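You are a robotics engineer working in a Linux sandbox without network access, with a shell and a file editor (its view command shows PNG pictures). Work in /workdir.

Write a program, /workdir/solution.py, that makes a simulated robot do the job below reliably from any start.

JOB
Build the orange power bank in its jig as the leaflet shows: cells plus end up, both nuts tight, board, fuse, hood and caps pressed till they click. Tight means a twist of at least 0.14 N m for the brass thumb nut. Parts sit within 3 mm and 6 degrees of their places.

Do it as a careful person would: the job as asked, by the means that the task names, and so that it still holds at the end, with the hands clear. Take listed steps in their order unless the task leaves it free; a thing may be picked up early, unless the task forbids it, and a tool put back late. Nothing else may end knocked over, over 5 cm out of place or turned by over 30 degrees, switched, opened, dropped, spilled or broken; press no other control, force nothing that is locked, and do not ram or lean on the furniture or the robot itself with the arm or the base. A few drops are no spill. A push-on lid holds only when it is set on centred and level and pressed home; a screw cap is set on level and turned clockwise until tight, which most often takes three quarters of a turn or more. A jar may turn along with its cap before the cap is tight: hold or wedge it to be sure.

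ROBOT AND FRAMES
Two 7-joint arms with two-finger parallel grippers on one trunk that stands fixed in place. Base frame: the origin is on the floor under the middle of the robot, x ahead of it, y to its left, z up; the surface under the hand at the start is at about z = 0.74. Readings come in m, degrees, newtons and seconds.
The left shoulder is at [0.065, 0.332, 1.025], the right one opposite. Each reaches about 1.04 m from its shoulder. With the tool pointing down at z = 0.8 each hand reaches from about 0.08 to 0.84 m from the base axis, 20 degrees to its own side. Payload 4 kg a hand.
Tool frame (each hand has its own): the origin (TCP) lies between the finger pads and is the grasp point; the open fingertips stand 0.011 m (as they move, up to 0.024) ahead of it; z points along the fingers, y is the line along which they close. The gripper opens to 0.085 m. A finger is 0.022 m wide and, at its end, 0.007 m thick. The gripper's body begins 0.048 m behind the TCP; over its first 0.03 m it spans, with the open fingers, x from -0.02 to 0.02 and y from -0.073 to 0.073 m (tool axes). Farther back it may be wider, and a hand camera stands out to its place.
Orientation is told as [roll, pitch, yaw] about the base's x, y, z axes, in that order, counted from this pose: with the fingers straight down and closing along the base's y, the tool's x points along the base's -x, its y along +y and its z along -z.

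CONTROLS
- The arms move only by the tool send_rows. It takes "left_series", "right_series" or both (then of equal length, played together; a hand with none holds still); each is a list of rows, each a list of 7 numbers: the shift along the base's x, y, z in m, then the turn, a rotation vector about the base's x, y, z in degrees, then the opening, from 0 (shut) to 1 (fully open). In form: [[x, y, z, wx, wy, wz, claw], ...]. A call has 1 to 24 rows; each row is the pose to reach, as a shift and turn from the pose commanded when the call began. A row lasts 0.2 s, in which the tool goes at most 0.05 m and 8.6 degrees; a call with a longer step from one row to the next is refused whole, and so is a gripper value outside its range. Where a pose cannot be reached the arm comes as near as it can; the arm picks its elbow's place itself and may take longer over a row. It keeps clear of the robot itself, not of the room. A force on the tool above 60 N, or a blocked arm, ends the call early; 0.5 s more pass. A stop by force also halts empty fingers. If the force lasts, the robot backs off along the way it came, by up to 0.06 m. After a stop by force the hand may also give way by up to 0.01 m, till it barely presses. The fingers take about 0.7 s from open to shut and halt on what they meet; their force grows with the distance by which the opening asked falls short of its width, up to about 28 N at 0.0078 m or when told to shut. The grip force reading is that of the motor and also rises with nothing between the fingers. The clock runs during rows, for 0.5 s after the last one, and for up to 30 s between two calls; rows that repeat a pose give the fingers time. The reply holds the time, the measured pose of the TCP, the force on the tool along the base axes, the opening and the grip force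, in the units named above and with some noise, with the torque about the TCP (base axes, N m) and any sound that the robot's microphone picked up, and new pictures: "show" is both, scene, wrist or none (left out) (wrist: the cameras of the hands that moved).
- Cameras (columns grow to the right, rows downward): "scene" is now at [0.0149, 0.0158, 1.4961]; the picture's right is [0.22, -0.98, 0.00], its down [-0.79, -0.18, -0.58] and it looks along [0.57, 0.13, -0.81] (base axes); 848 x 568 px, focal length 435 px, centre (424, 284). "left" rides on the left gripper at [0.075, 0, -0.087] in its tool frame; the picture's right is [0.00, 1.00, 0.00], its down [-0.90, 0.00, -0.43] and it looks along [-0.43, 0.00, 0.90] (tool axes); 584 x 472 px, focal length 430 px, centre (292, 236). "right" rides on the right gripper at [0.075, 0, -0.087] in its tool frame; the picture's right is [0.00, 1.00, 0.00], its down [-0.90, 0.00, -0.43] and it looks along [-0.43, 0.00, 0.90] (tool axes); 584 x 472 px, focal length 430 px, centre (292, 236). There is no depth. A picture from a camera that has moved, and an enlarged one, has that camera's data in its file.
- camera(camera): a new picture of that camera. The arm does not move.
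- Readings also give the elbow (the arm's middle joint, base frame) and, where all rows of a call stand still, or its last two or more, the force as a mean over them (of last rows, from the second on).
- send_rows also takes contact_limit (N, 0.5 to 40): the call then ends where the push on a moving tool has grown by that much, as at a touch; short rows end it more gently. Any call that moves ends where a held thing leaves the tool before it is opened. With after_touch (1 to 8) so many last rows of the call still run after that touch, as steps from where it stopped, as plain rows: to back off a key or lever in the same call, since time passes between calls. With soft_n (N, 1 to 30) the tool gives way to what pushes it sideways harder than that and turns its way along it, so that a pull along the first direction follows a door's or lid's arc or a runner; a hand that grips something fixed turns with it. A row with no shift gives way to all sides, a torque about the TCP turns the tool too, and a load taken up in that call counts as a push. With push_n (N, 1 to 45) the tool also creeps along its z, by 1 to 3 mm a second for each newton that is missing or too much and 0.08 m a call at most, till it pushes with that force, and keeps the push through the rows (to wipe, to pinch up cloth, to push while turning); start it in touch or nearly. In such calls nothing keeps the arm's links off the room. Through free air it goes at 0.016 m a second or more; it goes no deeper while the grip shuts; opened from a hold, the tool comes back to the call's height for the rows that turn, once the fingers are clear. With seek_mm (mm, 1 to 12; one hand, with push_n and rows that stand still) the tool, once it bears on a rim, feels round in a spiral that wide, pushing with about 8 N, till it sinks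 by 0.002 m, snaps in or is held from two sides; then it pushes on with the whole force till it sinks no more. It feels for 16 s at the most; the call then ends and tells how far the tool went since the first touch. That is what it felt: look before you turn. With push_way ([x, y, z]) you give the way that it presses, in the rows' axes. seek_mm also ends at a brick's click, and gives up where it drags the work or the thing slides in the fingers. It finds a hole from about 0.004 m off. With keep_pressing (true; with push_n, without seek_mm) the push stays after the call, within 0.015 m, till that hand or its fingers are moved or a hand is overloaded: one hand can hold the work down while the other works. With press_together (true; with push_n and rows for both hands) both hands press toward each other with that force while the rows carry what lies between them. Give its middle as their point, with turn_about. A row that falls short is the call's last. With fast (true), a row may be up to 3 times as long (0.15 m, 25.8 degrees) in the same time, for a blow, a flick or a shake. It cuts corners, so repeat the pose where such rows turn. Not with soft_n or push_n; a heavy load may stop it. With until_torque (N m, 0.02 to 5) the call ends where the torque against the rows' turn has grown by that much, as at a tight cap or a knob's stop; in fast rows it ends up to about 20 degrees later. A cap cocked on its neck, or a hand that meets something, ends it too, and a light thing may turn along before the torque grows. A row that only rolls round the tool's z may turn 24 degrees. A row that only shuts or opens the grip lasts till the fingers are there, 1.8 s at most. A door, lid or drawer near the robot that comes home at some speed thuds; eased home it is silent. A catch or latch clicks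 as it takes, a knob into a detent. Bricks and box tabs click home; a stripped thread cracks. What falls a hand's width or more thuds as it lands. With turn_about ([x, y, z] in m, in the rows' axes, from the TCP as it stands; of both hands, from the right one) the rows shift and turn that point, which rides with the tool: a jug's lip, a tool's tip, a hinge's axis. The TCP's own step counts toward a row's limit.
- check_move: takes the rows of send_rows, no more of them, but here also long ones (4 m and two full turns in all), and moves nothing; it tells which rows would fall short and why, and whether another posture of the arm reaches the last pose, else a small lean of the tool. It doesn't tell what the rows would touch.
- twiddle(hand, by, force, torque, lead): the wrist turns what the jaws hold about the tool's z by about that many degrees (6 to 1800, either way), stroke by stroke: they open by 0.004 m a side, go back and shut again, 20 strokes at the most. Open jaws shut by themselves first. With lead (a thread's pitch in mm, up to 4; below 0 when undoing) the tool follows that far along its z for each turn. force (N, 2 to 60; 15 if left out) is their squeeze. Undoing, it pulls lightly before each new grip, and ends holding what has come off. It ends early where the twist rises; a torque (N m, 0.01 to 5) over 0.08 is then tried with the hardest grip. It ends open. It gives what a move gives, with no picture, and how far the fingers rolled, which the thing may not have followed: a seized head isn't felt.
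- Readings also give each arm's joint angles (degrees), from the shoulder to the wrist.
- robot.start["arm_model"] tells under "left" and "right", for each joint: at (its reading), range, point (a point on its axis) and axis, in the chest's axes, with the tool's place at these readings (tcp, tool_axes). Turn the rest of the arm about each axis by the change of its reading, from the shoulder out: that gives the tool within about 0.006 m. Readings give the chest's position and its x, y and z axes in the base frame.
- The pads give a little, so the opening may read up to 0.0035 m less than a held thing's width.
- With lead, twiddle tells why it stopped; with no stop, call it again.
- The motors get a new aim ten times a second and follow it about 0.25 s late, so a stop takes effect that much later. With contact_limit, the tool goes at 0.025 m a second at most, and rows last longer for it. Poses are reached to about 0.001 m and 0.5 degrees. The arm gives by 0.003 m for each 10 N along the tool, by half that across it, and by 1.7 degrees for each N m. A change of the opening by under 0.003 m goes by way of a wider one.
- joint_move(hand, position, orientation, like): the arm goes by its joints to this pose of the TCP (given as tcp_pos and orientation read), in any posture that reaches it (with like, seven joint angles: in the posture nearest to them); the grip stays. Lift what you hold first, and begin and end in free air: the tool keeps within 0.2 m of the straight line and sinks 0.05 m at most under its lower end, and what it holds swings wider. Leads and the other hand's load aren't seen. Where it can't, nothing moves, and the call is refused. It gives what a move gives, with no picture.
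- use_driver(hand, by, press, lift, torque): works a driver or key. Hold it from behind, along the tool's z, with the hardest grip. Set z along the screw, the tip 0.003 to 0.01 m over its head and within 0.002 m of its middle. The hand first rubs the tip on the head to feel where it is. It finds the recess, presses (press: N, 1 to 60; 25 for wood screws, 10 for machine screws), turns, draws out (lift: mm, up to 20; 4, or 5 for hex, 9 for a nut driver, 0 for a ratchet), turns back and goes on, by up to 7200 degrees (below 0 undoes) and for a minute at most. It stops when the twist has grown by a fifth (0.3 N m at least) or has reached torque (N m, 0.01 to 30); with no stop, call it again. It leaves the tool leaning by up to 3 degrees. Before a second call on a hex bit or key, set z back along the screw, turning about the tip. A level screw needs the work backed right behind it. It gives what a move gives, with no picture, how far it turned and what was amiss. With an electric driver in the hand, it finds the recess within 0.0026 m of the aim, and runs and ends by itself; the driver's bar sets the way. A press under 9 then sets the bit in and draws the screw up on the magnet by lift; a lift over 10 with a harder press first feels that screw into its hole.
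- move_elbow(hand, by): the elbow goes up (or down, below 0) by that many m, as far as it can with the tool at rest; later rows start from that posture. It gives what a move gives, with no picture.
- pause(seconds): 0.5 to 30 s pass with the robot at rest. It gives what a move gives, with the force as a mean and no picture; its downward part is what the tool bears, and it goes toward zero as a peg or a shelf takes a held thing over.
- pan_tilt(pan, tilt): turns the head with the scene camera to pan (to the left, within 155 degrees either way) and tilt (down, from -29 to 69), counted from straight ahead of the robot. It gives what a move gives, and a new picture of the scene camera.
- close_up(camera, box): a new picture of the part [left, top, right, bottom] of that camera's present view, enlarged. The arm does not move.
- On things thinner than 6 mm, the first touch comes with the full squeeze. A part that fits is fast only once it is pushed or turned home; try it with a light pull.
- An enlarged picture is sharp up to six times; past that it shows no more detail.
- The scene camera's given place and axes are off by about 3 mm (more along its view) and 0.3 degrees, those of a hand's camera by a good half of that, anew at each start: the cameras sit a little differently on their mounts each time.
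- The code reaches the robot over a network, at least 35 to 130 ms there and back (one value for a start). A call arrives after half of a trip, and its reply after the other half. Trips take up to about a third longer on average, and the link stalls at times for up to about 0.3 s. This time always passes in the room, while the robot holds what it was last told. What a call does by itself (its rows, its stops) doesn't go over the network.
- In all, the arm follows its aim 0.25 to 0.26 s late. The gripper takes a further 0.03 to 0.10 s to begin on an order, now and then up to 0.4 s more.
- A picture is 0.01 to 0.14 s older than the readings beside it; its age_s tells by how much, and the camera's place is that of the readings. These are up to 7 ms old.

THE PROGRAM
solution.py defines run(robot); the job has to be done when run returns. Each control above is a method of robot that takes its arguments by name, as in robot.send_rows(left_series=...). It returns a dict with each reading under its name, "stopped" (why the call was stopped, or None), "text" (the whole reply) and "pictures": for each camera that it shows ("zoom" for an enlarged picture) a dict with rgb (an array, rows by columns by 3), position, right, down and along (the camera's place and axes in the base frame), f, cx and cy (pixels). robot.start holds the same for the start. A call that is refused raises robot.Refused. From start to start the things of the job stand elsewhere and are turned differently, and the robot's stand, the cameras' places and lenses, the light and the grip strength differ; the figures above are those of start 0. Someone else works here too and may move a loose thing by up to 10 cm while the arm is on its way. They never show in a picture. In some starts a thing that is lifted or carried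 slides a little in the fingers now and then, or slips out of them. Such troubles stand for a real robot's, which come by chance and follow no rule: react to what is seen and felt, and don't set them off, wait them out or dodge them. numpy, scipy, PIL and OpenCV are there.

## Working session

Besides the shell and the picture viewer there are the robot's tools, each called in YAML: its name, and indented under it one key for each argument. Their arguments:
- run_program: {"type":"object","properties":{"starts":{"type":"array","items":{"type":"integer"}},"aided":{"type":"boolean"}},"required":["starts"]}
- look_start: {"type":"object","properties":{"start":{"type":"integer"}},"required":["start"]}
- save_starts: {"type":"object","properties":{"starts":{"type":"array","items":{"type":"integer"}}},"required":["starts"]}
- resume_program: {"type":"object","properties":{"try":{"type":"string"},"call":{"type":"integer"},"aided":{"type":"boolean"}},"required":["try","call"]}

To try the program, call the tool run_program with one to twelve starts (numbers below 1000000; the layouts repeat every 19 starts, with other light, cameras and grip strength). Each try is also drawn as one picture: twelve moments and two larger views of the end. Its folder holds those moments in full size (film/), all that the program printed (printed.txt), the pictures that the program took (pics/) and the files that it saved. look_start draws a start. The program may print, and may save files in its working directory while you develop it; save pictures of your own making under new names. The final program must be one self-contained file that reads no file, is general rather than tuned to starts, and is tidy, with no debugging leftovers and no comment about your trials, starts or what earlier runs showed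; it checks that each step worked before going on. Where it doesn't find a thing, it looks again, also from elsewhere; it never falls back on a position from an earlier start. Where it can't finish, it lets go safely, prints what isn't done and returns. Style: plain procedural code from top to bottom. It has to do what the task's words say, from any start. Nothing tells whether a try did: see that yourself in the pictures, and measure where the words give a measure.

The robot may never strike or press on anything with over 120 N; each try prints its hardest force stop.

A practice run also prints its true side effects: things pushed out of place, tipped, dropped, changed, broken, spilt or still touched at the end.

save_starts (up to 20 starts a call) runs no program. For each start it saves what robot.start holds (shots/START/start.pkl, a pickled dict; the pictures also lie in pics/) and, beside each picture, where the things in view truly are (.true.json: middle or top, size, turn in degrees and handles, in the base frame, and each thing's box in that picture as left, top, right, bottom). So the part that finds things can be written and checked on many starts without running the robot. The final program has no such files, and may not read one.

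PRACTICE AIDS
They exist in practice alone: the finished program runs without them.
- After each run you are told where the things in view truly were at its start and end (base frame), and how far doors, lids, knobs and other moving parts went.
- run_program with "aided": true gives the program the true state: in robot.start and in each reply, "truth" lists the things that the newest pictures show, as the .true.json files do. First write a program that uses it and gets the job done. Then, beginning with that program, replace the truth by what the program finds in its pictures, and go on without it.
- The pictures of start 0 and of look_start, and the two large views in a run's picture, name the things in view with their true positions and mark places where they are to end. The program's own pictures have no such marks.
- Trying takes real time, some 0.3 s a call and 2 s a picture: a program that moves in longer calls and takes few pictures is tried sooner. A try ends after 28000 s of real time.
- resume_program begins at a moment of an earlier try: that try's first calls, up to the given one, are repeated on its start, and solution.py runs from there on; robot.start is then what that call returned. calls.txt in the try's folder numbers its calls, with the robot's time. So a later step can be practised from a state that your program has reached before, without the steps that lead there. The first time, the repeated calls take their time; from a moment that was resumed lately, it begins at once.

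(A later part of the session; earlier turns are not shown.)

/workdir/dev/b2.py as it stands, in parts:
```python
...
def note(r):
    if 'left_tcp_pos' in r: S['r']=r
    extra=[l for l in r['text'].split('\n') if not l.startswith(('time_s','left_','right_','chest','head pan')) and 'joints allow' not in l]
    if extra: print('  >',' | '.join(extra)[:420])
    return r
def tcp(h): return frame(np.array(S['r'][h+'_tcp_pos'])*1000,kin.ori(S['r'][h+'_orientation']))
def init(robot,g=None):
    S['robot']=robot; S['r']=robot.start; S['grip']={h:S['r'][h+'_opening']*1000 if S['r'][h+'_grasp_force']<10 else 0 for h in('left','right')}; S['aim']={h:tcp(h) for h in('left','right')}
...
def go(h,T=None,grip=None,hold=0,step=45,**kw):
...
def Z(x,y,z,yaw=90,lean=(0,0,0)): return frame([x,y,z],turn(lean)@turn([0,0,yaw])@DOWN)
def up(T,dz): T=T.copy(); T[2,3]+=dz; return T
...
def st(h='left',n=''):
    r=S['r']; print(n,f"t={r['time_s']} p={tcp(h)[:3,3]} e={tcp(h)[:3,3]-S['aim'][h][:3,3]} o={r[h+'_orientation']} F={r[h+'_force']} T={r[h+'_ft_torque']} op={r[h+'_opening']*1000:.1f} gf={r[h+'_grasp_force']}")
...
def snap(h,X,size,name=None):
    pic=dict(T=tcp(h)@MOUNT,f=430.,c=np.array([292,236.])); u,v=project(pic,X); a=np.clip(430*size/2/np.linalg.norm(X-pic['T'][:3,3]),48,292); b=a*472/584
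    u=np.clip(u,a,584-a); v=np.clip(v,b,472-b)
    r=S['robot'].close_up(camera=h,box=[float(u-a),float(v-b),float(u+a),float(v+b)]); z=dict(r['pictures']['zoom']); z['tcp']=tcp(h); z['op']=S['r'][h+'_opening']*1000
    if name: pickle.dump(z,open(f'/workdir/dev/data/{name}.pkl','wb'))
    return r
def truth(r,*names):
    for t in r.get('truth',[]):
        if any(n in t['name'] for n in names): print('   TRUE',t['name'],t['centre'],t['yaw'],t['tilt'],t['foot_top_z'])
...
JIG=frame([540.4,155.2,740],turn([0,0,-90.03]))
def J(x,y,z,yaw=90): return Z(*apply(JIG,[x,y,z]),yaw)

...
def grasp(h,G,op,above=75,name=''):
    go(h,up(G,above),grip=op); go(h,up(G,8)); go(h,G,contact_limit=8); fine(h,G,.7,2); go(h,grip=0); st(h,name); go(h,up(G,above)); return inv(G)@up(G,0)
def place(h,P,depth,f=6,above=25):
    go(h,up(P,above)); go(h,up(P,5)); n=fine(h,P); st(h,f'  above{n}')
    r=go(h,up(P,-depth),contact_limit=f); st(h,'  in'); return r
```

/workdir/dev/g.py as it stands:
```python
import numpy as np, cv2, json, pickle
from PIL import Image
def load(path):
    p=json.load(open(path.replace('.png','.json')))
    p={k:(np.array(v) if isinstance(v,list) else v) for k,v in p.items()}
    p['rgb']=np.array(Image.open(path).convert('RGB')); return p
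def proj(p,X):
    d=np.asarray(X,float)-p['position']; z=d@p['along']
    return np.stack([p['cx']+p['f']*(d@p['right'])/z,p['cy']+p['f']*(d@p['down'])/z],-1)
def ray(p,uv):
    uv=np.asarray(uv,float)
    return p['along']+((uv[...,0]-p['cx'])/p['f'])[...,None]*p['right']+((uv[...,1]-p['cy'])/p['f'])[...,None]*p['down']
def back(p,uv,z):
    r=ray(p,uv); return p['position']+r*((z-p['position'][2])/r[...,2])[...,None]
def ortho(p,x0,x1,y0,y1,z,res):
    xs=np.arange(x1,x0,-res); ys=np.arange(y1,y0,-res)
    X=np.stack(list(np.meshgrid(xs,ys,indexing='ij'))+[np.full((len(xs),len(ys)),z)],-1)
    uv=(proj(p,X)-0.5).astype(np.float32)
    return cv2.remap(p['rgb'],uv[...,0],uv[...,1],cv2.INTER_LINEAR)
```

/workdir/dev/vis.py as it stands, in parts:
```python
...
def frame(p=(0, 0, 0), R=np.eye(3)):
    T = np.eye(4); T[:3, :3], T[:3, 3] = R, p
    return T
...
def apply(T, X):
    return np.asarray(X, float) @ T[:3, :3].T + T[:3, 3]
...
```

```bash
cd /workdir; cat dev/vis.py; cat dev/meas.py; cat dev/sheet.py; cat dev/kin.py; cat dev/m3.py
```

```text
import cv2
import numpy as np
from scipy.optimize import least_squares
from scipy.spatial.transform import Rotation

def turn(v):
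    return Rotation.from_rotvec(np.radians(v)).as_matrix()
def turn_between(A, B):
    return np.degrees(Rotation.from_matrix(B[:3, :3] @ A[:3, :3].T).as_rotvec())
def frame(p=(0, 0, 0), R=np.eye(3)):
    T = np.eye(4); T[:3, :3], T[:3, 3] = R, p
    return T
def inv(T):
    return frame(-T[:3, :3].T @ T[:3, 3], T[:3, :3].T)
def apply(T, X):
    return np.asarray(X, float) @ T[:3, :3].T + T[:3, 3]
def unit(v):
    return v / (np.linalg.norm(v, axis=-1, keepdims=True) + 1e-12)

KEYS = {"light": (1/3, 1/3, 1/3), "dark": (-1/3, -1/3, -1/3), "teal": (-1, 0.8, 0.2), "red": (1, -0.7, -0.3),
        "blue": (-1, 0, 1), "yellow": (0.5, 0.5, -1), "orange": (1, 0, -1), "bright orange": (1.2, 0.1, -0.3), "bright red": (1.2,-0.3,-0.2), "bright blue":(-0.4,0.1,1.0)}

def disc(d, x=0, y=0, n=24):
    a = np.arange(n) * 2 * np.pi / n
    return np.c_[x + d / 2 * np.cos(a), y + d / 2 * np.sin(a)]
def rect(w, h, x=0, y=0, r=0):
    arc = np.radians([0, 45, 90] if r else [45])
    return np.array([(x + sx * (w / 2 - r) + r * np.cos(a + i * np.pi / 2), y + sy * (h / 2 - r) + r * np.sin(a + i * np.pi / 2))
                     for i, (sx, sy) in enumerate([(1, 1), (-1, 1), (-1, -1), (1, -1)]) for a in arc])

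def make_model(solids, marks=(), step=2.0):
    """solids: (outline, z0, z1, key[, top outline]); marks: (outline, z, key that is higher outside, facing)."""
    rows, hulls, planes = [], [], []
    def add(a, b, n1, n2, key, body, out):
        n = max(1, round(np.linalg.norm(b - a) / step))
        for s in (np.arange(n) + 0.5) / n:
            rows.append((a + s * (b - a), unit(b - a), n1, n2, out, key, body, np.linalg.norm(b - a) / n))
    up = np.array([0., 0, 1])
    for body, (outline, z0, z1, key, *top) in enumerate(solids):
        lo = np.c_[outline, np.full(len(outline), z0)]
        hi = np.c_[top[0] if top else outline, np.full(len(outline), z1)]
        side = unit(np.cross(np.roll(lo, -1, 0) - lo, hi - lo))
        hulls.append(np.r_[lo, hi])
        planes.append((np.r_[side, [up, -up]], np.r_[(side * lo).sum(1), z1, -z0]))
        for i in range(len(lo) if key else 0):
            j = (i + 1) % len(lo)
            add(hi[i], hi[j], side[i], up, key, body, side[i] + up)
            add(lo[i], lo[j], side[i], -up, key, body, side[i] - up)
            add(lo[j], hi[j], side[i], side[j], key, body, side[i] + side[j])
    for outline, z, key, *facing in marks:
        ring = np.c_[outline, np.full(len(outline), z)]
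        n = up * (facing[0] if facing else 1)
        for a, b in zip(ring, np.roll(ring, -1, 0)):
            add(a, b, n, -n, key, -1, np.cross(up, b - a))
    names = "point", "tangent", "n1", "n2", "out", "key", "body", "length"
    model = {name: np.array(column) for name, column in zip(names, zip(*rows))}
    corners = np.vstack(hulls)
    model.update(hulls=hulls, planes=planes, corners=corners, middle=(corners.min(0) + corners.max(0)) / 2)
    return model

def project(pic, X):
    d = apply(inv(pic["T"]), X)
    return d[..., :2] / np.maximum(d[..., 2:], 1) * pic["f"] + pic["c"]
def rays(pic, uv):
    d = (np.asarray(uv, float) - pic["c"]) / pic["f"]
    return unit(np.concatenate([d, np.ones_like(d[..., :1])], -1) @ pic["T"][:3, :3].T)
def on_plane(pic, uv, z):
    r = rays(pic, uv)
    return pic["T"][:3, 3] + r * (z - pic["T"][2, 3]) / r[..., 2:]

def hidden(model, T, X, eye, grow=-0.15):
    X, eye = apply(inv(T), X), apply(inv(T), eye)
    hit = np.zeros(len(X), bool)
    for normals, offsets in model["planes"]:
        gap, rate = offsets + grow - X @ normals.T, (eye - X) @ normals.T
        t = gap / np.where(np.abs(rate) < 1e-9, 1e-9, rate)
        hit |= np.maximum(np.where(rate < 0, t, 0).max(1), 0) < np.where(rate >= 0, t, 1).min(1)
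    return hit

def shade(pic, key):
    if key not in pic:
        pic[key] = cv2.GaussianBlur(np.log(pic["rgb"].astype(np.float32) + 12), (0, 0), 0.8) @ np.float32(KEYS[key])
    return pic[key]
def sample(image, uv):
    uv = (uv - 0.5).astype(np.float32)
    return cv2.remap(image, uv[..., 0], uv[..., 1], cv2.INTER_LINEAR, borderMode=cv2.BORDER_REPLICATE)

def outline_points(model, T, pic, screens=()):
    eye = pic["T"][:3, 3]
    to_eye = unit(apply(inv(T), eye) - model["point"])
    a, b = (to_eye * model["n1"]).sum(1), (to_eye * model["n2"]).sum(1)
    i = np.flatnonzero(np.where(model["body"] < 0, a > 0.3, a * b < 0))
    X = apply(T, model["point"][i])
    uv = project(pic, X)
    ok = (uv > 4).all(1) & (uv < np.array(pic["rgb"].shape[1::-1]) - 4).all(1) & ~hidden(model, T, X, eye)
    for other, where in list(screens) + pic.get("screens", []):
        ok &= ~hidden(other, where, X, eye, 0.7)
    i, X, uv = i[ok], X[ok], uv[ok]
    along = project(pic, X + 0.1 * model["tangent"][i] @ T[:3, :3].T) - uv
    normal = unit(along[:, ::-1] * (1, -1))
    normal *= np.sign((normal * (project(pic, X + 0.1 * model["out"][i] @ T[:3, :3].T) - uv)).sum(1, keepdims=True))
    scale = pic["f"] / apply(inv(pic["T"]), X)[:, 2]
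    return i, X, uv, normal, scale, model["length"][i] * np.linalg.norm(along, axis=1) / (0.1 * scale)

def find_edges(model, T, pic, reach, screens=()):
    i, X, uv, normal, scale, length = outline_points(model, T, pic, screens)
    offset, strength = np.zeros(len(i)), np.zeros(len(i))
    if len(i):
        span = max(reach * scale.mean(), 2.5)
        pitch = max(span / 16, 0.5)
        gap = int(np.ceil(max(1.5, 0.15 * scale.mean()) / pitch))
        steps = np.arange(-round(span / pitch) - gap, round(span / pitch) + gap + 1) * pitch
        for key in set(model["key"][i]):
            k = np.flatnonzero(model["key"][i] == key)
            line = uv[k, None] + steps[:, None] * normal[k, None]
            aside = normal[k, None, ::-1] * (1, -1) * 1.5
            profile = sum(sample(shade(pic, key), line + s * aside) for s in (-1, 0, 1)) / 3
            drop = profile[:, :-2 * gap] - profile[:, 2 * gap:]
            at = steps[gap:-gap]
            best = np.clip(np.argmax(drop * np.exp(-0.7 * (at / span) ** 2), 1), 1, len(at) - 2)
            near = np.clip(best[:, None] + np.arange(-gap, gap + 1), 0, len(at) - 1)
            mass = np.take_along_axis(drop, near, 1)
            strength[k] = mass.max(1)
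            mass = np.maximum(mass - 0.5 * strength[k, None], 1e-6)
            offset[k] = (mass * at[near]).sum(1) / mass.sum(1)
    return dict(i=i, X=X, uv=uv + offset[:, None] * normal, normal=normal, scale=scale, error=offset / scale,
                weight=length * np.clip(strength / 0.12 - 0.4, 0, 1), length=length)
from vis import *
from sheet import D, sheet
np.set_printoptions(precision=2,suppress=True,linewidth=160)
def P(n,fix=np.eye(4)):
    p=D(n) if isinstance(n,str) else n
    R=Rotation.from_matrix(np.c_[p['right'],p['down'],p['along']]).as_matrix()
    return dict(rgb=p['rgb'],T=frame(p['position']*1000,R)@fix,f=p['f'],c=np.array([p['cx'],p['cy']]))
def draw(model,T,pic,reach=None,s=1,screens=()):
    im=cv2.resize(pic['rgb'],None,fx=s,fy=s,interpolation=cv2.INTER_CUBIC).copy()
    i,X,uv,n,sc,l=outline_points(model,T,pic,screens)
    for u in uv: cv2.circle(im,tuple(np.int32((u*s-.5)*16)),16,(255,0,255),-1,cv2.LINE_AA,4)
    if reach:
        e=find_edges(model,T,pic,reach,screens)
        for u,w in zip(e['uv'],e['weight']/e['length']):
            if w>.3: cv2.circle(im,tuple(np.int32((u*s-.5)*16)),12,(0,255,0),-1,cv2.LINE_AA,4)
    return im
def X6(x): return frame(x[:3],turn(x[3:6]))
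def shapefit(build,par,poses,pics,cal=False,free=(1,1,1,1,1,1),reaches=(3,2,1,.6,.4),fixed=()):
    """build(**par)->(solids,marks); poses list of T; pics list of lists"""
    names=[k for k in par if k not in fixed]; par=dict(par); C=np.zeros(7); poses=list(poses); free=np.array(free,float)
    for reach in reaches:
        m=make_model(*build(**par),step=STEP[0]); dP=[]
        for k in names:
            m2=make_model(*build(**{**par,k:par[k]+1e-4}),step=STEP[0])
            if len(m2['point'])!=len(m['point']): m2=make_model(*build(**{**par,k:par[k]-1e-4}),step=STEP[0]); dP.append((m['point']-m2['point'])/1e-4)
            else: dP.append((m2['point']-m['point'])/1e-4)
        dP=np.array(dP).reshape(len(names),len(m['point']),3)
        cam=lambda p,C: {**p,'T':p['T']@X6(C),'f':p['f']*(1+C[6]/100)}
        E=[[find_edges(m,T,cam(p,C),reach) for p in ps] for T,ps in zip(poses,pics)]
        def res(x):
            r=[]; c=C+x[:7]*cal; d=x[7:7+len(names)]
            for j,(T,ps,es) in enumerate(zip(poses,pics,E)):
                T=T@X6(x[7+len(names)+6*j:][:6]*free)
                for p,e in zip(ps,es):
                    uv=project(cam(p,c),apply(T,m['point'][e['i']]+np.tensordot(d,dP[:,e['i']],1)))
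                    r.append(((uv-e['uv'])*e['normal']).sum(1)/e['scale']*np.sqrt(e['weight']/e['length']))
            return np.r_[np.concatenate(r),x*0.02]
        s=least_squares(res,np.zeros(7+len(names)+6*len(poses)),loss='cauchy',f_scale=reach/5); x=s.x
        C=C+x[:7]*cal
        for k,d in zip(names,x[7:]): par[k]+=d
        poses=[T@X6(x[7+len(names)+6*j:][:6]*free) for j,T in enumerate(poses)]
    print({k:round(float(v),2) for k,v in par.items()},'med',np.median(np.abs(s.fun)).round(3))
    for T in poses: print(' pose',T[:3,3],Rotation.from_matrix(T[:3,:3]).as_euler('xyz',degrees=True))
    if cal: print(' cal',C, [np.median(np.abs(e['error'])).round(3) for es in E for e in es])
    return make_model(*build(**par),step=STEP[0]),poses,C
STEP=[2.0]
import pickle,sys
from PIL import Image
def sheet(ims,out='/tmp/a.png',cols=3,scale=1.0):
    ims=[Image.fromarray(i) if not isinstance(i,Image.Image) else i for i in ims]
    if scale!=1: ims=[i.resize((int(i.width*scale),int(i.height*scale)),Image.LANCZOS) for i in ims]
    w=max(i.width for i in ims); h=max(i.height for i in ims); cols=min(cols,len(ims))
    W=Image.new('RGB',(w*cols,h*((len(ims)+cols-1)//cols)))
    for i,m in enumerate(ims): W.paste(m,(w*(i%cols),h*(i//cols)))
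    W.save(out)
def D(n): return pickle.load(open(f'/workdir/dev/data/{n}.pkl','rb'))
if __name__=='__main__':
    sheet([D(n)['rgb'] if '/' not in n else Image.open(n) for n in sys.argv[2:]],sys.argv[1])
import numpy as np
from scipy.spatial.transform import Rotation as Ro
from scipy.optimize import least_squares
R0=np.diag([-1.,1,-1])
def rot(v): return Ro.from_rotvec(np.radians(v)).as_matrix()
def ori(rpy): return Ro.from_euler('xyz',rpy,degrees=True).as_matrix()@R0
def rpy(R): return Ro.from_matrix(R@R0).as_euler('xyz',degrees=True)
def fk(m,q,chest=np.array([0,0,1.0248])):
    R=np.eye(3); t=np.zeros(3); pts=[]; axs=[]
    for a,p,d in zip(np.array(m['axis']),np.array(m['point']),np.array(q)-m['at']):
        pts.append(R@p+t+chest); axs.append(R@a)
        Q=rot(a/np.linalg.norm(a)*d); t=t+R@(p-Q@p); R=R@Q
    return R@m['tcp']+t+chest, R@np.array(m['tool_axes']).T, np.array(pts), np.array(axs)
def ik(m,p,R,q0,q3=0):
    lo,hi=np.array(m['range']).T
    def f(q):
        a,B,pts,_=fk(m,q)
        return np.r_[(a-p)*1000,np.degrees(Ro.from_matrix(B@R.T).as_rotvec())*5,(q[2]-q3)*0.02]
    s=least_squares(f,np.clip(q0,lo+2,hi-2),bounds=(lo+1,hi-1))
    return s.x,np.abs(s.fun[:6]).max()
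from meas import *
def holes(px,hd):
    return [(rect(1,1),0,1,None)],[(disc(hd,i*px,j*px),45,'light') for i in(-1.5,-.5,.5,1.5) for j in(-.5,.5)]
mj=make_model(*holes(24,19.5))
def solve(pics):
    T=frame([540.5,155,743],turn([0,0,-90])); C=np.zeros(6)
    cam=lambda p,C: {**p,'T':p['T']@X6(C)}
    for reach in (3,2,1.5,1,.7,.5):
        E=[(p,find_edges(mj,T,cam(p,C),reach)) for p in pics]
        def res(x,sep=False):
            r=[(((project(cam(p,C+x[:6]),apply(T@X6(x[6:12]*[1,1,1,0,0,1]),mj['point'][e['i']]))-e['uv'])*e['normal']).sum(1)/e['scale']+x[12])*np.sqrt(e['weight']/e['length']) for p,e in E]
            return r if sep else np.r_[np.concatenate(r),x*.01]
        s=least_squares(res,np.zeros(13),loss='cauchy',f_scale=reach/4); x=s.x; C=C+x[:6]; T=T@X6(x[6:12]*[1,1,1,0,0,1])
    print(C,T[:3,3],round(turn_between(np.eye(4),T)[2],2),x[12:],np.array([np.median(np.abs(r[r!=0])) for r in res(x,True)]).round(3).tolist())
    return C
C=solve([P(f'cal{i}') for i in range(6)]); solve([P(f'cal{i}') for i in (0,1,3,5)]); solve([P(f'cal{i}') for i in range(6)]+[P(f'jig{i}') for i in range(7)])
np.save('cal0.npy',C)
def tool(n,p,yaw,pts,axis,val):
    pic=P(n); Tt=frame(p,turn([0,0,yaw])@np.diag([-1.,1,-1])); Ti=inv(Tt); e=apply(Ti,pic['T'][:3,3])
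    for u,v in pts:
        r=Ti[:3,:3]@rays(pic,[u%584,v%472]); print(n,(u,v),(e+r*(val-e[axis])/r[axis]).round(1))
tool('grip0',[399.3,100.1,930.4],180,[(100,386),(131,326),(173,342),(141,404),(350,324),(401,352),(400,418),(222,400),(362,400),(140,470)],1,12)
tool('grip1',[400.4,99.6,929.7],90,[(720,256),(738,360),(793,340),(805,420),(843,266),(757,170)],0,-12)
tool('tip1',[400.4,99.6,929.7],90,[(50,640),(75,640),(41,838),(8,700),(18,672)],0,-11)
tool('tip4',[400.5,100.1,929.3],90,[(1168-584+261,577),(873,577),(845,773),(810,640),(822,608),(810,760),(735,800)],0,-11)
tool('grip4',[400.5,100.1,929.3],90,[(1335,305),(1400,220)],0,-12)
p=P('../runs/003_start0/pics/004_scene.png') if 0 else None
import g
q=g.load('../runs/003_start0/pics/004_scene.png'); p=P(q)
import glob
z=P(g.load('../runs/003_start0/pics/005_zoom.png'))
print('leaflet bottom',on_plane(z,[79,507],740))
r=rays(z,[99,29]); e=z['T'][:3,3]; print('top-left',e+r*(on_plane(z,[79,507],740)[1]-e[1])/r[1])
z2=P(g.load('../runs/003_start0/pics/012_zoom.png')); b=on_plane(z2,[508,100],740); print(b); r=rays(z,[781,111]); print('top-right',e+r*(b[1]-e[1])/r[1])
```

View /workdir/start0/pics/000_scene.png

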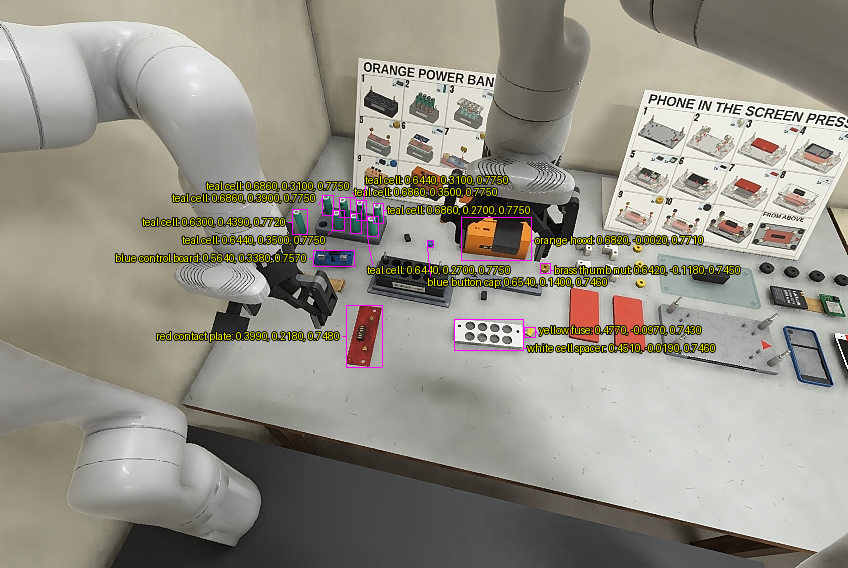

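```bash
cd /workdir; cat runs/011_start0/printed.txt | cut -c1-330; ls runs/011_start0 runs/011_start0/pics; head -c 3000 runs/011_start0/calls.txt
```

```text
cell0 t=24.0 p=[686.5 270.7 819.3] e=[0.2 0.4 0. ] o=[-0.1, 0.0, 90.4] F=[0.3, 0.8, 1.0] T=[0.0, -0.03, -0.06] op=18.5 gf=28.0
  above3 t=29.9 p=[552.5 119.4 865.9] e=[ 0.1  0.2 -0.9] o=[0.0, 0.0, 89.9] F=[0.4, 0.5, -1.3] T=[0.02, -0.04, -0.04] op=18.5 gf=27.7
  in t=31.5 p=[551.8 119.5 841.5] e=[-0.6  0.3 -0.3] o=[0.0, 0.0, 89.9] F=[-0.4, 0.5, -0.3] T=[0.01, -0.04, -0.01] op=18.5 gf=27.7
cell1 t=42.1 p=[686.3 310.7 819.4] e=[0.  0.4 0.1] o=[0.0, 0.0, 89.9] F=[-0.5, -0.6, 0.5] T=[0.0, 0.02, 0.01] op=18.1 gf=27.6
  above3 t=49.0 p=[552.9 143.  867.4] e=[ 0.5 -0.2  0.6] o=[-0.2, 0.4, 89.9] F=[-0.6, 0.3, -0.3] T=[0.02, -0.01, -0.03] op=18.1 gf=28.6
  in t=50.6 p=[553.  143.4 842. ] e=[0.6 0.2 0.2] o=[-0.1, -0.1, 89.9] F=[0.0, -0.7, -0.4] T=[-0.02, 0.01, 0.01] op=18.1 gf=27.8
cell2 t=60.9 p=[685.8 349.8 818.6] e=[-0.5 -0.5 -0.7] o=[-0.1, 0.3, 89.9] F=[-0.8, -0.6, -1.1] T=[0.01, -0.02, 0.01] op=18.4 gf=28.2
  above3 t=67.8 p=[553.4 167.7 867.5] e=[1.  0.5 0.7] o=[0.2, 0.0, 90.0] F=[0.0, 0.1, -1.3] T=[0.01, -0.04, 0.0] op=18.4 gf=27.7
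  in t=69.4 p=[551.9 167.4 840.7] e=[-0.5  0.2 -1.1] o=[-0.2, 0.0, 90.5] F=[-0.1, -0.8, -0.2] T=[-0.05, 0.04, 0.04] op=18.4 gf=28.0
cell3 t=79.7 p=[686.6 389.8 819.9] e=[ 0.3 -0.5  0.6] o=[0.3, 0.1, 90.4] F=[0.0, -0.2, -0.4] T=[0.0, -0.05, 0.04] op=18.3 gf=27.2
  above3 t=87.6 p=[552.3 191.2 866.9] e=[-0.1  0.   0.1] o=[0.2, 0.1, 89.9] F=[0.5, 0.8, -0.6] T=[0.04, 0.0, -0.01] op=18.3 gf=27.9
  in t=89.4 p=[552.9 191.  841.9] e=[ 0.5 -0.2  0.1] o=[0.2, 0.1, 89.9] F=[-0.3, 0.9, -0.4] T=[0.02, 0.01, 0.04] op=18.3 gf=28.1
cell4 t=97.1 p=[644.5 270.6 819.5] e=[0.2 0.3 0.2] o=[-0.2, -0.1, 89.9] F=[0.9, 0.2, -0.2] T=[0.02, -0.03, 0.03] op=18.2 gf=27.4
  above3 t=104.0 p=[527.9 118.6 867. ] e=[-0.5 -0.6  0.2] o=[-0.2, -0.1, 90.0] F=[1.6, 0.8, -0.9] T=[0.0, 0.0, -0.01] op=18.2 gf=27.7
  in t=105.6 p=[527.4 120.2 840.3] e=[-1.   1.  -1.5] o=[-0.2, 0.0, 90.0] F=[0.7, -1.3, -0.8] T=[-0.02, -0.08, 0.03] op=18.2 gf=27.9
cell5 t=113.9 p=[644.7 310.2 819.1] e=[ 0.4 -0.1 -0.2] o=[-0.1, 0.1, 90.0] F=[0.4, -0.1, -0.3] T=[-0.01, -0.01, 0.02] op=18.6 gf=27.7
  above1 t=118.2 p=[528.3 143.3 866.5] e=[-0.1  0.1 -0.3] o=[0.1, -0.1, 90.0] F=[-0.9, -0.8, 0.6] T=[0.01, -0.03, -0.01] op=18.6 gf=27.7
  in t=119.8 p=[527.8 143.5 842. ] e=[-0.6  0.3  0.2] o=[0.0, -0.1, 90.0] F=[0.6, -0.2, 0.2] T=[-0.07, -0.08, 0.03] op=18.6 gf=27.7
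cell6 t=129.2 p=[643.9 349.9 818.9] e=[-0.4 -0.4 -0.4] o=[-0.3, -0.2, 90.0] F=[0.6, -0.2, -0.1] T=[-0.02, -0.04, 0.03] op=18.0 gf=27.5
  above3 t=136.1 p=[528.  167.9 866.6] e=[-0.4  0.7 -0.2] o=[0.0, 0.1, 89.9] F=[-0.1, -0.4, -0.9] T=[-0.01, -0.02, 0.0] op=18.0 gf=28.2
  > stopped in row 1 (left hand): the force on the tool changed by as much as was asked; the commanded pose now lies on the row's line, as far along as the tool got
  in t=137.7 p=[527.7 166.9 853.8] e=[-0.7 -0.3 12. ] o=[-0.1, 0.1, 89.9] F=[1.1, 0.3, 0.2] T=[-0.03, -0.03, -0.04] op=18.0 gf=28.0
cell7 t=148.0 p=[629.6 432.7 816. ] e=[-0.4 -0.   0.5] o=[0.1, -15.2, 90.1] F=[0.2, 0.4, 0.2] T=[-0.01, -0.02, 0.05] op=18.5 gf=27.5
  above3 t=155.2 p=[528.  184.7 865.8] e=[-0.4 -0.2 -0.2] o=[0.4, -15.2, 89.9] F=[-0.4, 0.5, -1.1] T=[0.06, -0.06, -0.01] op=18.5 gf=27.9
  > stopped in row 1 (left hand): the force on the tool changed by as much as was asked; the commanded pose now lies on the row's line, as far along as the tool got
  in t=156.4 p=[528.1 185.2 862.9] e=[-0.3  0.3 21.9] o=[0.3, -15.1, 90.0] F=[-0.4, 0.7, 0.9] T=[0.03, 0.0, -0.01] op=18.5 gf=27.4
spacer t=176.1 p=[451.8 -18.6 765.2] e=[-0.2  0.2  0.9] o=[0.2, 0.1, -84.0] F=[0.0, -0.2, 0.2] T=[-0.02, 0.03, -0.02] op=48.6 gf=27.4
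  above3 t=183.2 p=[542.8 156.  851. ] e=[2.4 0.8 1.7] o=[0.5, 0.0, -89.8] F=[9.7, 14.0, 25.0] T=[0.21, -0.04, -0.05] op=50.1 gf=27.9
  > stopped in row 1 (left hand): the force on the tool changed by as much as was asked; the commanded pose now lies on the row's line, as far along as the tool got
  in t=184.2 p=[540.1 154.1 847.8] e=[-0.3 -1.1 28.5] o=[0.1, -0.2, -90.0] F=[0.0, -0.4, 0.0] T=[0.02, 0.01, -0.01] op=49.2 gf=27.4
   TRUE white cell spacer [0.647, 0.158, 0.752] -94.0 165 [0.74, 0.764]
plate t=194.4 p=[398.4 225.7 766.2] e=[-0.6  0.5 -0.6] o=[0.0, -0.1, -174.6] F=[-0.9, -0.2, 0.3] T=[0.0, 0.0, -0.03] op=13.8 gf=27.7
  above3 t=202.8 p=[536.7 154.2 856.7] e=[ 3.3 -1.   4.9] o=[0.5, -0.2, -90.0] F=[5.4, -5.5, 38.2] T=[-0.23, -0.1, 0.01] op=13.8 gf=28.2
  > stopped in row 1 (left hand): the force on the tool changed by as much as was asked; the commanded pose now lies on the row's line, as far along as the tool got
  in t=203.8 p=[537.1 154.2 855.6] e=[ 3.7 -1.  23.8] o=[0.7, -0.3, -90.0] F=[0.1, -0.3, 0.6] T=[0.0, 0.02, -0.02] op=13.8 gf=27.6
   TRUE red contact plate [0.601, 0.146, 0.75] -92.0 5 [0.74, 0.76]
nut t=222.7 p=[739.1 126.  766.6] e=[ 0.5  0.7 -0.2] o=[0.1, -0.2, 90.2] F=[-0.4, -0.6, 0.1] T=[-0.03, 0.01, -0.01] op=19.5 gf=27.6
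  above3 t=231.6 p=[548.7 212.1 851.6] e=[-0.7 -0.1 -0.2] o=[-0.4, -0.1, 90.2] F=[0.1, -0.1, -0.4] T=[0.01, 0.01, 0.04] op=19.5 gf=27.6
  > stopped in row 1 (left hand): the force on the tool changed by as much as was asked; the commanded pose now lies on the row's line, as far along as the tool got
  in t=232.9 p=[549.1 212.5 846.4] e=[-0.3  0.3  6.6] o=[0.0, 0.0, 89.7] F=[-0.2, 0.8, 0.2] T=[0.04, 0.0, 0.03] op=19.5 gf=27.9
   TRUE brass thumb nut [0.549, 0.212, 0.825] 81.0 0 [0.82, 0.83]
   TRUE brass thumb nut [0.642, -0.118, 0.745] -170.0 0 [0.74, 0.75]
  > fingers rolled: 360.0 | strokes: 4
tw t=264.1 p=[549.4 212.3 845.6] e=[-0.   0.1  5.8] o=[0.0, 0.0, 90.2] F=[-0.3, 0.4, -0.7] T=[0.0, 0.04, 0.0] op=31.1 gf=0.2
   TRUE brass thumb nut [0.549, 0.212, 0.824] 81.0 0 [0.819, 0.829]
   TRUE brass thumb nut [0.642, -0.118, 0.745] -170.0 0 [0.74, 0.75]
  > fingers rolled: 360.0 | strokes: 4
tw t=295.3 p=[548.9 212.8 845. ] e=[-0.5  0.6  5.2] o=[-0.2, -0.1, 89.6] F=[0.0, -0.2, -0.6] T=[-0.01, -0.01, -0.01] op=29.3 gf=0.0
   TRUE brass thumb nut [0.549, 0.212, 0.823] 80.0 0 [0.818, 0.828]
   TRUE brass thumb nut [0.642, -0.118, 0.745] -170.0 0 [0.74, 0.75]
  > fingers rolled: 360.0 | strokes: 4
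tw t=326.5 p=[548.4 212.9 844.8] e=[-1.   0.7  5. ] o=[-0.6, -0.2, 89.7] F=[0.3, 1.1, -0.8] T=[-0.02, -0.03, 0.0] op=29.3 gf=0.0
   TRUE brass thumb nut [0.549, 0.212, 0.822] 80.0 0 [0.817, 0.827]
   TRUE brass thumb nut [0.642, -0.118, 0.745] -170.0 0 [0.74, 0.75]
runs/011_start0:
calls.txt
film
film.png
pics
printed.txt
solution.py

runs/011_start0/pics:
000_left.json
000_left.png
000_right.json
000_right.png
000_scene.json
000_scene.png
147_zoom.json
147_zoom.png
157_zoom.json
157_zoom.png
168_zoom.json
168_zoom.png
177_zoom.json
177_zoom.png
188_zoom.json
188_zoom.png
198_zoom.json
198_zoom.png
207_zoom.json
207_zoom.png
210_zoom.json
210_zoom.png
213_zoom.json
213_zoom.png
216_zoom.json
216_zoom.png
1 12.5 s joint_move
2 17.0 s joint_move
3 19.0 s send_rows
4 20.1 s send_rows
5 21.2 s send_rows
6 22.0 s send_rows
7 22.8 s send_rows
8 24.0 s send_rows
9 25.0 s send_rows
10 26.6 s send_rows
11 27.5 s send_rows
12 28.3 s send_rows
13 29.1 s send_rows
14 29.9 s send_rows
15 31.5 s send_rows
16 32.5 s send_rows
17 34.2 s send_rows
18 36.8 s send_rows
19 38.6 s send_rows
20 39.4 s send_rows
21 40.2 s send_rows
22 41.1 s send_rows
23 42.1 s send_rows
24 43.2 s send_rows
25 44.8 s send_rows
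26 45.6 s send_rows
27 46.4 s send_rows
28 47.2 s send_rows
29 48.0 s send_rows
30 49.0 s send_rows
31 50.6 s send_rows
32 51.9 s send_rows
33 52.9 s send_rows
34 55.5 s send_rows
35 57.3 s send_rows
36 58.2 s send_rows
37 59.0 s send_rows
38 59.9 s send_rows
39 60.9 s send_rows
40 61.9 s send_rows
41 63.7 s send_rows
42 64.5 s send_rows
43 65.3 s send_rows
44 66.2 s send_rows
45 67.0 s send_rows
46 67.8 s send_rows
47 69.4 s send_rows
48 70.4 s send_rows
49 71.6 s send_rows
50 73.4 s send_rows
51 75.2 s send_rows
52 76.9 s send_rows
53 77.7 s send_rows
54 78.5 s send_rows
55 79.7 s send_rows
56 81.8 s send_rows
57 83.6 s send_rows
58 84.4 s send_rows
59 85.2 s send_rows
60 86.0 s send_rows
61 86.8 s send_rows
62 87.6 s send_rows
63 89.4 s send_rows
64 90.4 s send_rows
65 91.4 s send_rows
66 93.4 s send_rows
67 95.2 s send_rows
68 96.1 s send_rows
69 97.1 s send_rows
70 98.2 s send_rows
71 99.9 s send_rows
72 100.7 s send_rows
73 101.5 s send_rows
74 102.3 s send_rows
75 103.1 s send_rows
76 104.0 s send_rows
77 105.6 s send_rows
78 107.0 s send_rows
79 108.0 s send_rows
80 110.1 s send_rows
81 111.1 s send_rows
82 112.0 s send_rows
83 112.9 s send_rows
84 113.9 s send_rows
85 114.9 s send_rows
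86 116.5 s send_rows
87 117.3 s send_rows
88 118.2 s send_rows
89 119.8 s send_rows
90 120.8 s send_rows
91 122.5 s send_rows
92 124.4 s send_rows
93 125.5 s send_rows
94 126.5 s send_rows
95 127.3 s send_rows
96 128.2 s send_rows
97 129.2 s send_rows
98 130.4 s send_rows
99 132.0 s send_rows
100 132.8 s send_rows
101 133.7 s send_rows
102 134.5 s send_rows
103 135.3 s send_rows
104 136.1 s send_rows
105 137.7 s send_rows
106 138.7 s send_rows
107 139.7 s send_rows
108 142.5 s send_rows
109 144.3 s send_rows
110 145.3 s send_rows
111 146.1 s send_rows
112 146.9 s send_rows
113 148.0 s send_rows
114 149.1 s send_rows
115 150.9 s send_rows
116 151.9 s send_rows
117 152.8 s send_rows
118 153.6 s send_rows
119 154.4 s send_rows
120 155.2 s send_rows
121 156.4 s send_rows
122 157.4 s send_rows
123 158.4 s send_rows
124 158.5 s close_up
125 169.7 s joint_move
126 170.5 s send_rows
127 171.7 s send_rows
128 172.6 s send_rows
129 173.5 s send_rows
130 174.3 s send_rows
131 176.1 s send_rows
132 177.3 s send_rows
133 177.4 s close_up
134 179.1 s send_rows
135 179.9 s send_rows
136 180.7 s send_rows
137 181.5 s send_rows
138 182.3 s send_rows
139 183.2 s send_rows
140 184.2 s send_rows
141 185.2 s send_rows
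142 186.4 s send_rows
143 186.5 s close_up
144 189.5 s send_rows
145 190.7 s
```

```bash
cd /workdir; cat > solution.py <<'E'
import sys,os; sys.path.insert(0,'/workdir/dev')
from b2 import *
h='left'
def run(robot):
    init(robot); st(h,'start')
    snap(h,apply(tcp(h),[0,0,50]),100,'jam0')
    P=J(-12,-12,48+52+2.5+24.3,90)
    for f in (6,12,20):
        r=go(h,up(P,-25),contact_limit=f); st(h,f'  in{f}')
        if not r['stopped']: break
    go(h,grip=26); go(h,up(P,45))
    truth(snap(h,apply(JIG,[0,0,70]),160,'jam1'),'cell')
    G=Z(630,439,805-13,90,(15,0,0))@frame([0,0,-24.3])
    grasp(h,G,29,name='cell7')
    P=frame(apply(JIG,[-36,-12,48+52+2.5]),G[:3,:3])@frame([0,0,-24.3])
    r=place(h,P,25)
    if r['stopped']:
        r=note(robot.send_rows(left_series=[[0,0,0,0,0,0,0]]*3,push_n=8,seek_mm=3,push_way=[0,0,-1])); st(h,'seek')
        r=go(h,up(P,-25),contact_limit=12); st(h,'in')
    go(h,grip=26); go(h,up(P,45))
    truth(snap(h,apply(JIG,[0,0,70]),160,'jam2'),'cell')
E
```

```text
(no output)
```

resume_program:
  try: "011_start0"
  call: 105
  aided: true

```text
start 0: the program ran to its end; ended at 171 s after 25 calls; force stops 0; side effects: none; picture: runs/012_start0/film.png
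truly, at the start (base frame, m): teal cell middle [0.686, 0.39, 0.775], turned -130.0 degrees; teal cell middle [0.686, 0.35, 0.775], turned -93.0 degrees; teal cell middle [0.686, 0.31, 0.775], turned -56.0 degrees; teal cell middle [0.686, 0.27, 0.775], turned -19.0 degrees; teal cell middle [0.63, 0.439, 0.772], turned 158.0 degrees; teal cell middle [0.644, 0.35, 0.775], turned 55.0 degrees; teal cell middle [0.644, 0.31, 0.775], turned 92.0 degrees; teal cell middle [0.644, 0.27, 0.775], turned 129.0 degrees; white cell spacer middle [0.451, -0.019, 0.746], turned -84.0 degrees; red contact plate middle [0.399, 0.218, 0.748], turned -175.0 degrees; brass thumb nut middle [0.738, 0.125, 0.745], turned 82.0 degrees; brass thumb nut middle [0.642, -0.118, 0.745], turned -170.0 degrees; blue control board middle [0.564, 0.338, 0.757], turned -79.0 degrees; yellow fuse middle [0.477, -0.097, 0.743], turned -20.0 degrees; orange hood middle [0.682, -0.002, 0.771], turned -86.0 degrees; blue button cap middle [0.654, 0.14, 0.746], turned -62.0 degrees
truly, at the end (base frame, m): teal cell middle [0.553, 0.191, 0.78], turned -124.0 degrees; teal cell middle [0.553, 0.167, 0.78], turned -96.0 degrees; teal cell middle [0.553, 0.142, 0.78], turned -56.0 degrees; teal cell middle [0.553, 0.118, 0.78], turned -16.0 degrees; teal cell middle [0.53, 0.243, 0.772], turned 172.0 degrees; teal cell middle [0.53, 0.171, 0.807], turned 46.0 degrees; teal cell middle [0.529, 0.142, 0.781], turned 95.0 degrees; teal cell middle [0.529, 0.118, 0.78], turned 124.0 degrees; white cell spacer middle [0.451, -0.019, 0.746], turned -84.0 degrees; red contact plate middle [0.399, 0.218, 0.748], turned -175.0 degrees; brass thumb nut middle [0.738, 0.125, 0.745], turned 82.0 degrees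; brass thumb nut middle [0.642, -0.118, 0.745], turned -170.0 degrees; blue control board middle [0.564, 0.338, 0.757], turned -79.0 degrees; yellow fuse middle [0.477, -0.097, 0.743], turned -20.0 degrees; orange hood middle [0.682, -0.002, 0.771], turned -86.0 degrees; blue button cap middle [0.654, 0.14, 0.746], turned -62.0 degrees
mmanded pose now lies on the row's line, as far along as the tool got
  in6 t=134.1 p=[528.  166.3 852.7] e=[-0.4 -0.9 10.9] o=[-0.1, 0.0, 89.9] F=[0.1, 0.4, -0.3] T=[-0.02, 0.03, 0.01] op=17.8 gf=27.8
  in12 t=135.2 p=[528.7 163.3 848.6] e=[ 0.3 -3.9  6.8] o=[-0.4, 0.2, 90.1] F=[-1.8, -6.2, 10.1] T=[0.04, 0.07, 0.0] op=17.8 gf=27.9
   TRUE teal cell [0.553, 0.191, 0.78] -124.0 0 [0.748, 0.813]
   TRUE teal cell [0.553, 0.168, 0.78] -96.0 0 [0.748, 0.813]
   TRUE teal cell [0.553, 0.143, 0.78] -56.0 0 [0.748, 0.813]
   TRUE teal cell [0.553, 0.119, 0.78] -16.0 0 [0.748, 0.813]
   TRUE teal cell [0.63, 0.439, 0.772] 158.0 0 [0.74, 0.805]
   TRUE teal cell [0.529, 0.172, 0.807] 47.0 50 [0.777, 0.838]
   TRUE teal cell [0.529, 0.143, 0.781] 95.0 1 [0.748, 0.813]
   TRUE teal cell [0.529, 0.119, 0.78] 124.0 0 [0.748, 0.813]
   TRUE white cell spacer [0.451, -0.019, 0.746] -84.0 0 [0.74, 0.751]
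cell7 t=146.1 p=[630.2 432.8 815.3] e=[ 0.2  0.1 -0.2] o=[0.2, -15.1, 89.9] F=[0.2, -0.4, 0.6] T=[0.02, -0.01, -0.02] op=18.2 gf=27.7
  above3 t=153.0 p=[529.2 184.6 866.9] e=[ 0.8 -0.3  0.9] o=[0.1, -15.0, 90.3] F=[-0.3, 0.6, 0.4] T=[0.05, -0.02, 0.02] op=18.2 gf=28.2
  > stopped in row 1 (left hand): the force on the tool changed by as much as was asked; the commanded pose now lies on the row's line, as far along as the tool got
  in t=154.2 p=[528.7 185.2 862.3] e=[ 0.3  0.3 21.3] o=[0.2, -14.9, 90.3] F=[0.5, 0.8, 0.7] T=[0.02, -0.01, 0.01] op=18.2 gf=27.3
  > the left tool went since the first touch: [-0.0018, 0.0067, -0.0296] | stopped in row 3 (left hand): it sank and bears again, or is held from two sides; the commanded pose is now the measured one
seek t=166.8 p=[527.4 190.6 832. ] e=[-1.   5.7 -9. ] o=[-1.1, -20.0, 91.2] F=[-0.6, 0.2, 1.2] T=[0.0, -0.03, 0.0] op=18.1 gf=27.5
in t=167.9 p=[528.9 184.9 842.3] e=[ 0.5 -0.   1.3] o=[0.1, -15.1, 89.9] F=[-0.9, 0.2, 0.5] T=[-0.02, 0.01, -0.02] op=18.1 gf=28.0
   TRUE teal cell [0.553, 0.191, 0.78] -124.0 0 [0.748, 0.813]
   TRUE teal cell [0.553, 0.167, 0.78] -96.0 0 [0.748, 0.813]
   TRUE teal cell [0.553, 0.142, 0.78] -56.0 0 [0.748, 0.813]
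   TRUE teal cell [0.553, 0.118, 0.78] -16.0 0 [0.748, 0.813]
   TRUE teal cell [0.53, 0.243, 0.772] 172.0 30 [0.738, 0.806]
   TRUE teal cell [0.53, 0.171, 0.807] 46.0 50 [0.776, 0.838]
   TRUE teal cell [0.529, 0.142, 0.781] 95.0 0 [0.748, 0.813]
   TRUE teal cell [0.529, 0.118, 0.78] 124.0 0 [0.748, 0.813]
   TRUE white cell spacer [0.451, -0.019, 0.746] -84.0 0 [0.74, 0.751]
```

```bash
cd /workdir/dev; python sheet.py /tmp/a.png jam0 jam1 jam2; cut -c1-250 ../runs/012_start0/printed.txt | head -5
```

```text
start t=132.8 p=[527.9 167.  853.8] e=[0. 0. 0.] o=[-0.2, 0.0, 90.4] F=[0.1, 0.4, -0.4] T=[0.01, -0.03, 0.01] op=17.8 gf=28.3
  > stopped in row 1 (left hand): the force on the tool changed by as much as was asked; the commanded pose now lies on the row's line, as far along as the tool got
  in6 t=134.1 p=[528.  166.3 852.7] e=[-0.4 -0.9 10.9] o=[-0.1, 0.0, 89.9] F=[0.1, 0.4, -0.3] T=[-0.02, 0.03, 0.01] op=17.8 gf=27.8
  in12 t=135.2 p=[528.7 163.3 848.6] e=[ 0.3 -3.9  6.8] o=[-0.4, 0.2, 90.1] F=[-1.8, -6.2, 10.1] T=[0.04, 0.07, 0.0] op=17.8 gf=27.9
   TRUE teal cell [0.553, 0.191, 0.78] -124.0 0 [0.748, 0.813]
```

View /tmp/a.png

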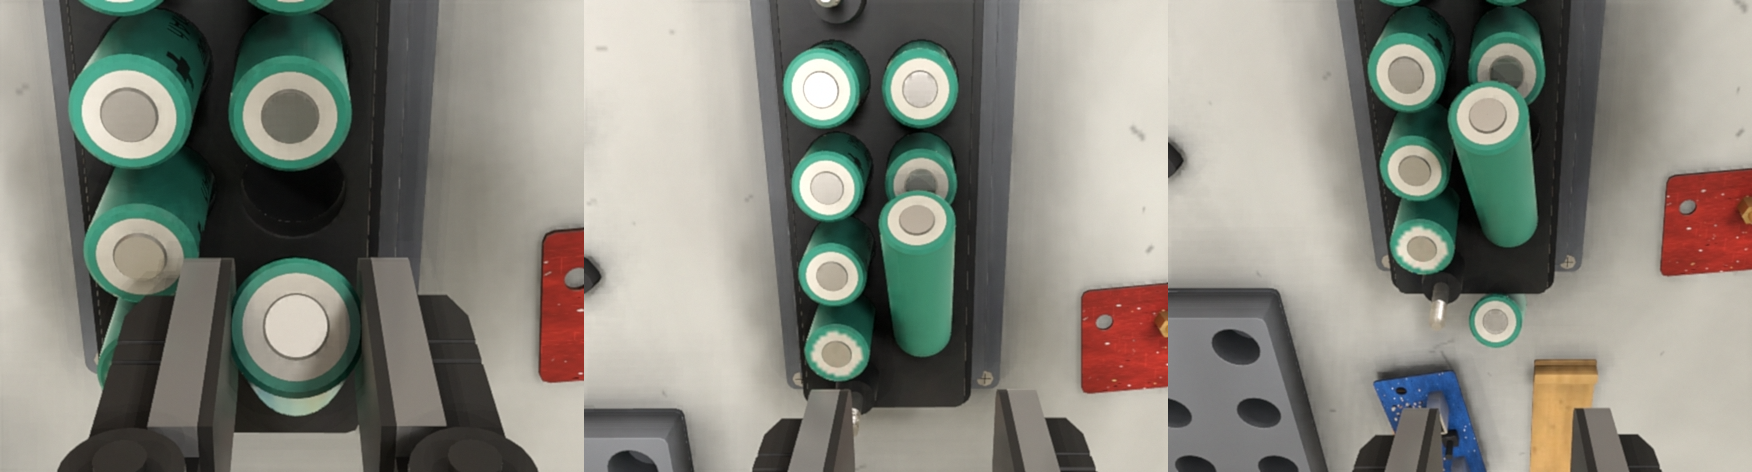

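```bash
cd /workdir; cat > solution.py <<'E'
import sys,os; sys.path.insert(0,'/workdir/dev')
from b2 import *
h='left'
def run(robot):
    init(robot); st(h,'start')
    truth(snap(h,apply(tcp(h),[0,0,50]),100,'jam0'),'cell')
E
```

```text
(no output)
```

resume_program:
  try: "011_start0"
  call: 104
  aided: true

```text
start 0: the program ran to its end; ended at 131 s after 1 calls; force stops 0; side effects: bank cell6 is still touched; picture: runs/013_start0/film.png
truly, at the start (base frame, m): teal cell middle [0.686, 0.39, 0.775], turned -130.0 degrees; teal cell middle [0.686, 0.35, 0.775], turned -93.0 degrees; teal cell middle [0.686, 0.31, 0.775], turned -56.0 degrees; teal cell middle [0.686, 0.27, 0.775], turned -19.0 degrees; teal cell middle [0.63, 0.439, 0.772], turned 158.0 degrees; teal cell middle [0.644, 0.35, 0.775], turned 55.0 degrees; teal cell middle [0.644, 0.31, 0.775], turned 92.0 degrees; teal cell middle [0.644, 0.27, 0.775], turned 129.0 degrees; white cell spacer middle [0.451, -0.019, 0.746], turned -84.0 degrees; red contact plate middle [0.399, 0.218, 0.748], turned -175.0 degrees; brass thumb nut middle [0.738, 0.125, 0.745], turned 82.0 degrees; brass thumb nut middle [0.642, -0.118, 0.745], turned -170.0 degrees; blue control board middle [0.564, 0.338, 0.757], turned -79.0 degrees; yellow fuse middle [0.477, -0.097, 0.743], turned -20.0 degrees; orange hood middle [0.682, -0.002, 0.771], turned -86.0 degrees; blue button cap middle [0.654, 0.14, 0.746], turned -62.0 degrees
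truly, at the end (base frame, m): teal cell middle [0.553, 0.191, 0.78], turned -124.0 degrees; teal cell middle [0.553, 0.167, 0.78], turned -96.0 degrees; teal cell middle [0.553, 0.143, 0.78], turned -56.0 degrees; teal cell middle [0.553, 0.119, 0.78], turned -16.0 degrees; teal cell middle [0.63, 0.439, 0.772], turned 158.0 degrees; teal cell middle [0.528, 0.182, 0.829], turned 48.0 degrees; teal cell middle [0.529, 0.143, 0.78], turned 95.0 degrees; teal cell middle [0.529, 0.119, 0.78], turned 124.0 degrees; white cell spacer middle [0.451, -0.019, 0.746], turned -84.0 degrees; red contact plate middle [0.399, 0.218, 0.748], turned -175.0 degrees; brass thumb nut middle [0.642, -0.118, 0.745], turned -170.0 degrees; blue control board middle [0.564, 0.338, 0.757], turned -79.0 degrees; yellow fuse middle [0.477, -0.097, 0.743], turned -20.0 degrees; orange hood middle [0.682, -0.002, 0.771], turned -86.0 degrees; blue button cap middle [0.654, 0.14, 0.746], turned -62.0 degrees; black dust cap middle [0.539, 0.001, 0.746], turned -174.0 degrees
start t=131.2 p=[527.5 166.9 867.6] e=[0. 0. 0.] o=[-0.2, 0.0, 89.8] F=[0.1, 0.5, -0.6] T=[-0.01, -0.02, 0.01] op=17.8 gf=28.3
   TRUE teal cell [0.553, 0.191, 0.78] -124.0 0 [0.748, 0.813]
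   TRUE teal cell [0.553, 0.167, 0.78] -96.0 0 [0.748, 0.813]
   TRUE teal cell [0.553, 0.143, 0.78] -56.0 0 [0.748, 0.813]
   TRUE teal cell [0.553, 0.119, 0.78] -16.0 0 [0.748, 0.813]
   TRUE teal cell [0.63, 0.439, 0.772] 158.0 0 [0.74, 0.805]
   TRUE teal cell [0.528, 0.182, 0.829] 48.0 37 [0.795, 0.862]
   TRUE teal cell [0.529, 0.143, 0.78] 95.0 0 [0.748, 0.813]
   TRUE teal cell [0.529, 0.119, 0.78] 124.0 0 [0.748, 0.813]
   TRUE white cell spacer [0.451, -0.019, 0.746] -84.0 0 [0.74, 0.751]
```

```bash
cd /workdir/dev; python sheet.py /tmp/a.png jam0 cell_held0 2>/dev/null || python sheet.py /tmp/a.png jam0; ls data | tr '\n' ' '
```

```text
bar0.pkl bar1.pkl black0.pkl black1.pkl black_held.pkl black_s0.pkl black_s1.pkl black_s2.pkl blue0.pkl blue1.pkl blue_held.pkl blue_s0.pkl blue_s1.pkl blue_s2.pkl board0.pkl board1.pkl board_held.pkl board_s0.pkl board_s1.pkl board_s2.pkl cal0.pkl cal1.pkl cal2.pkl cal3.pkl cal4.pkl cal5.pkl cell_held0.pkl cell_held7.pkl cells0.pkl cells7.pkl fuse0.pkl fuse1.pkl grip0.pkl grip1.pkl grip2.pkl grip3.pkl grip4.pkl grip5.pkl hood0.pkl hood1.pkl hood_held.pkl hood_s0.pkl hood_s1.pkl hood_s2.pkl jam0.pkl jam1.pkl jam2.pkl jig0.pkl jig1.pkl jig2.pkl jig3.pkl jig4.pkl jig5.pkl jig6.pkl nut0.pkl nut1.pkl nut_h.pkl nut_held.pkl nut_on.pkl nut_s0.pkl nut_s1.pkl nut_s2.pkl nut_tw0.pkl nut_tw1.pkl nut_tw2.pkl own1.pkl own2.pkl own3.pkl own4.pkl plate0.pkl plate1.pkl plate_h.pkl plate_held.pkl plate_in.pkl plate_s0.pkl plate_s1.pkl plate_s2.pkl rack0.pkl rack1.pkl spacer0.pkl spacer1.pkl spacer_h.pkl spacer_held.pkl spacer_in.pkl spacer_s0.pkl spacer_s1.pkl spacer_s2.pkl tip1.pkl tip2.pkl tip3.pkl tip4.pkl 
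```

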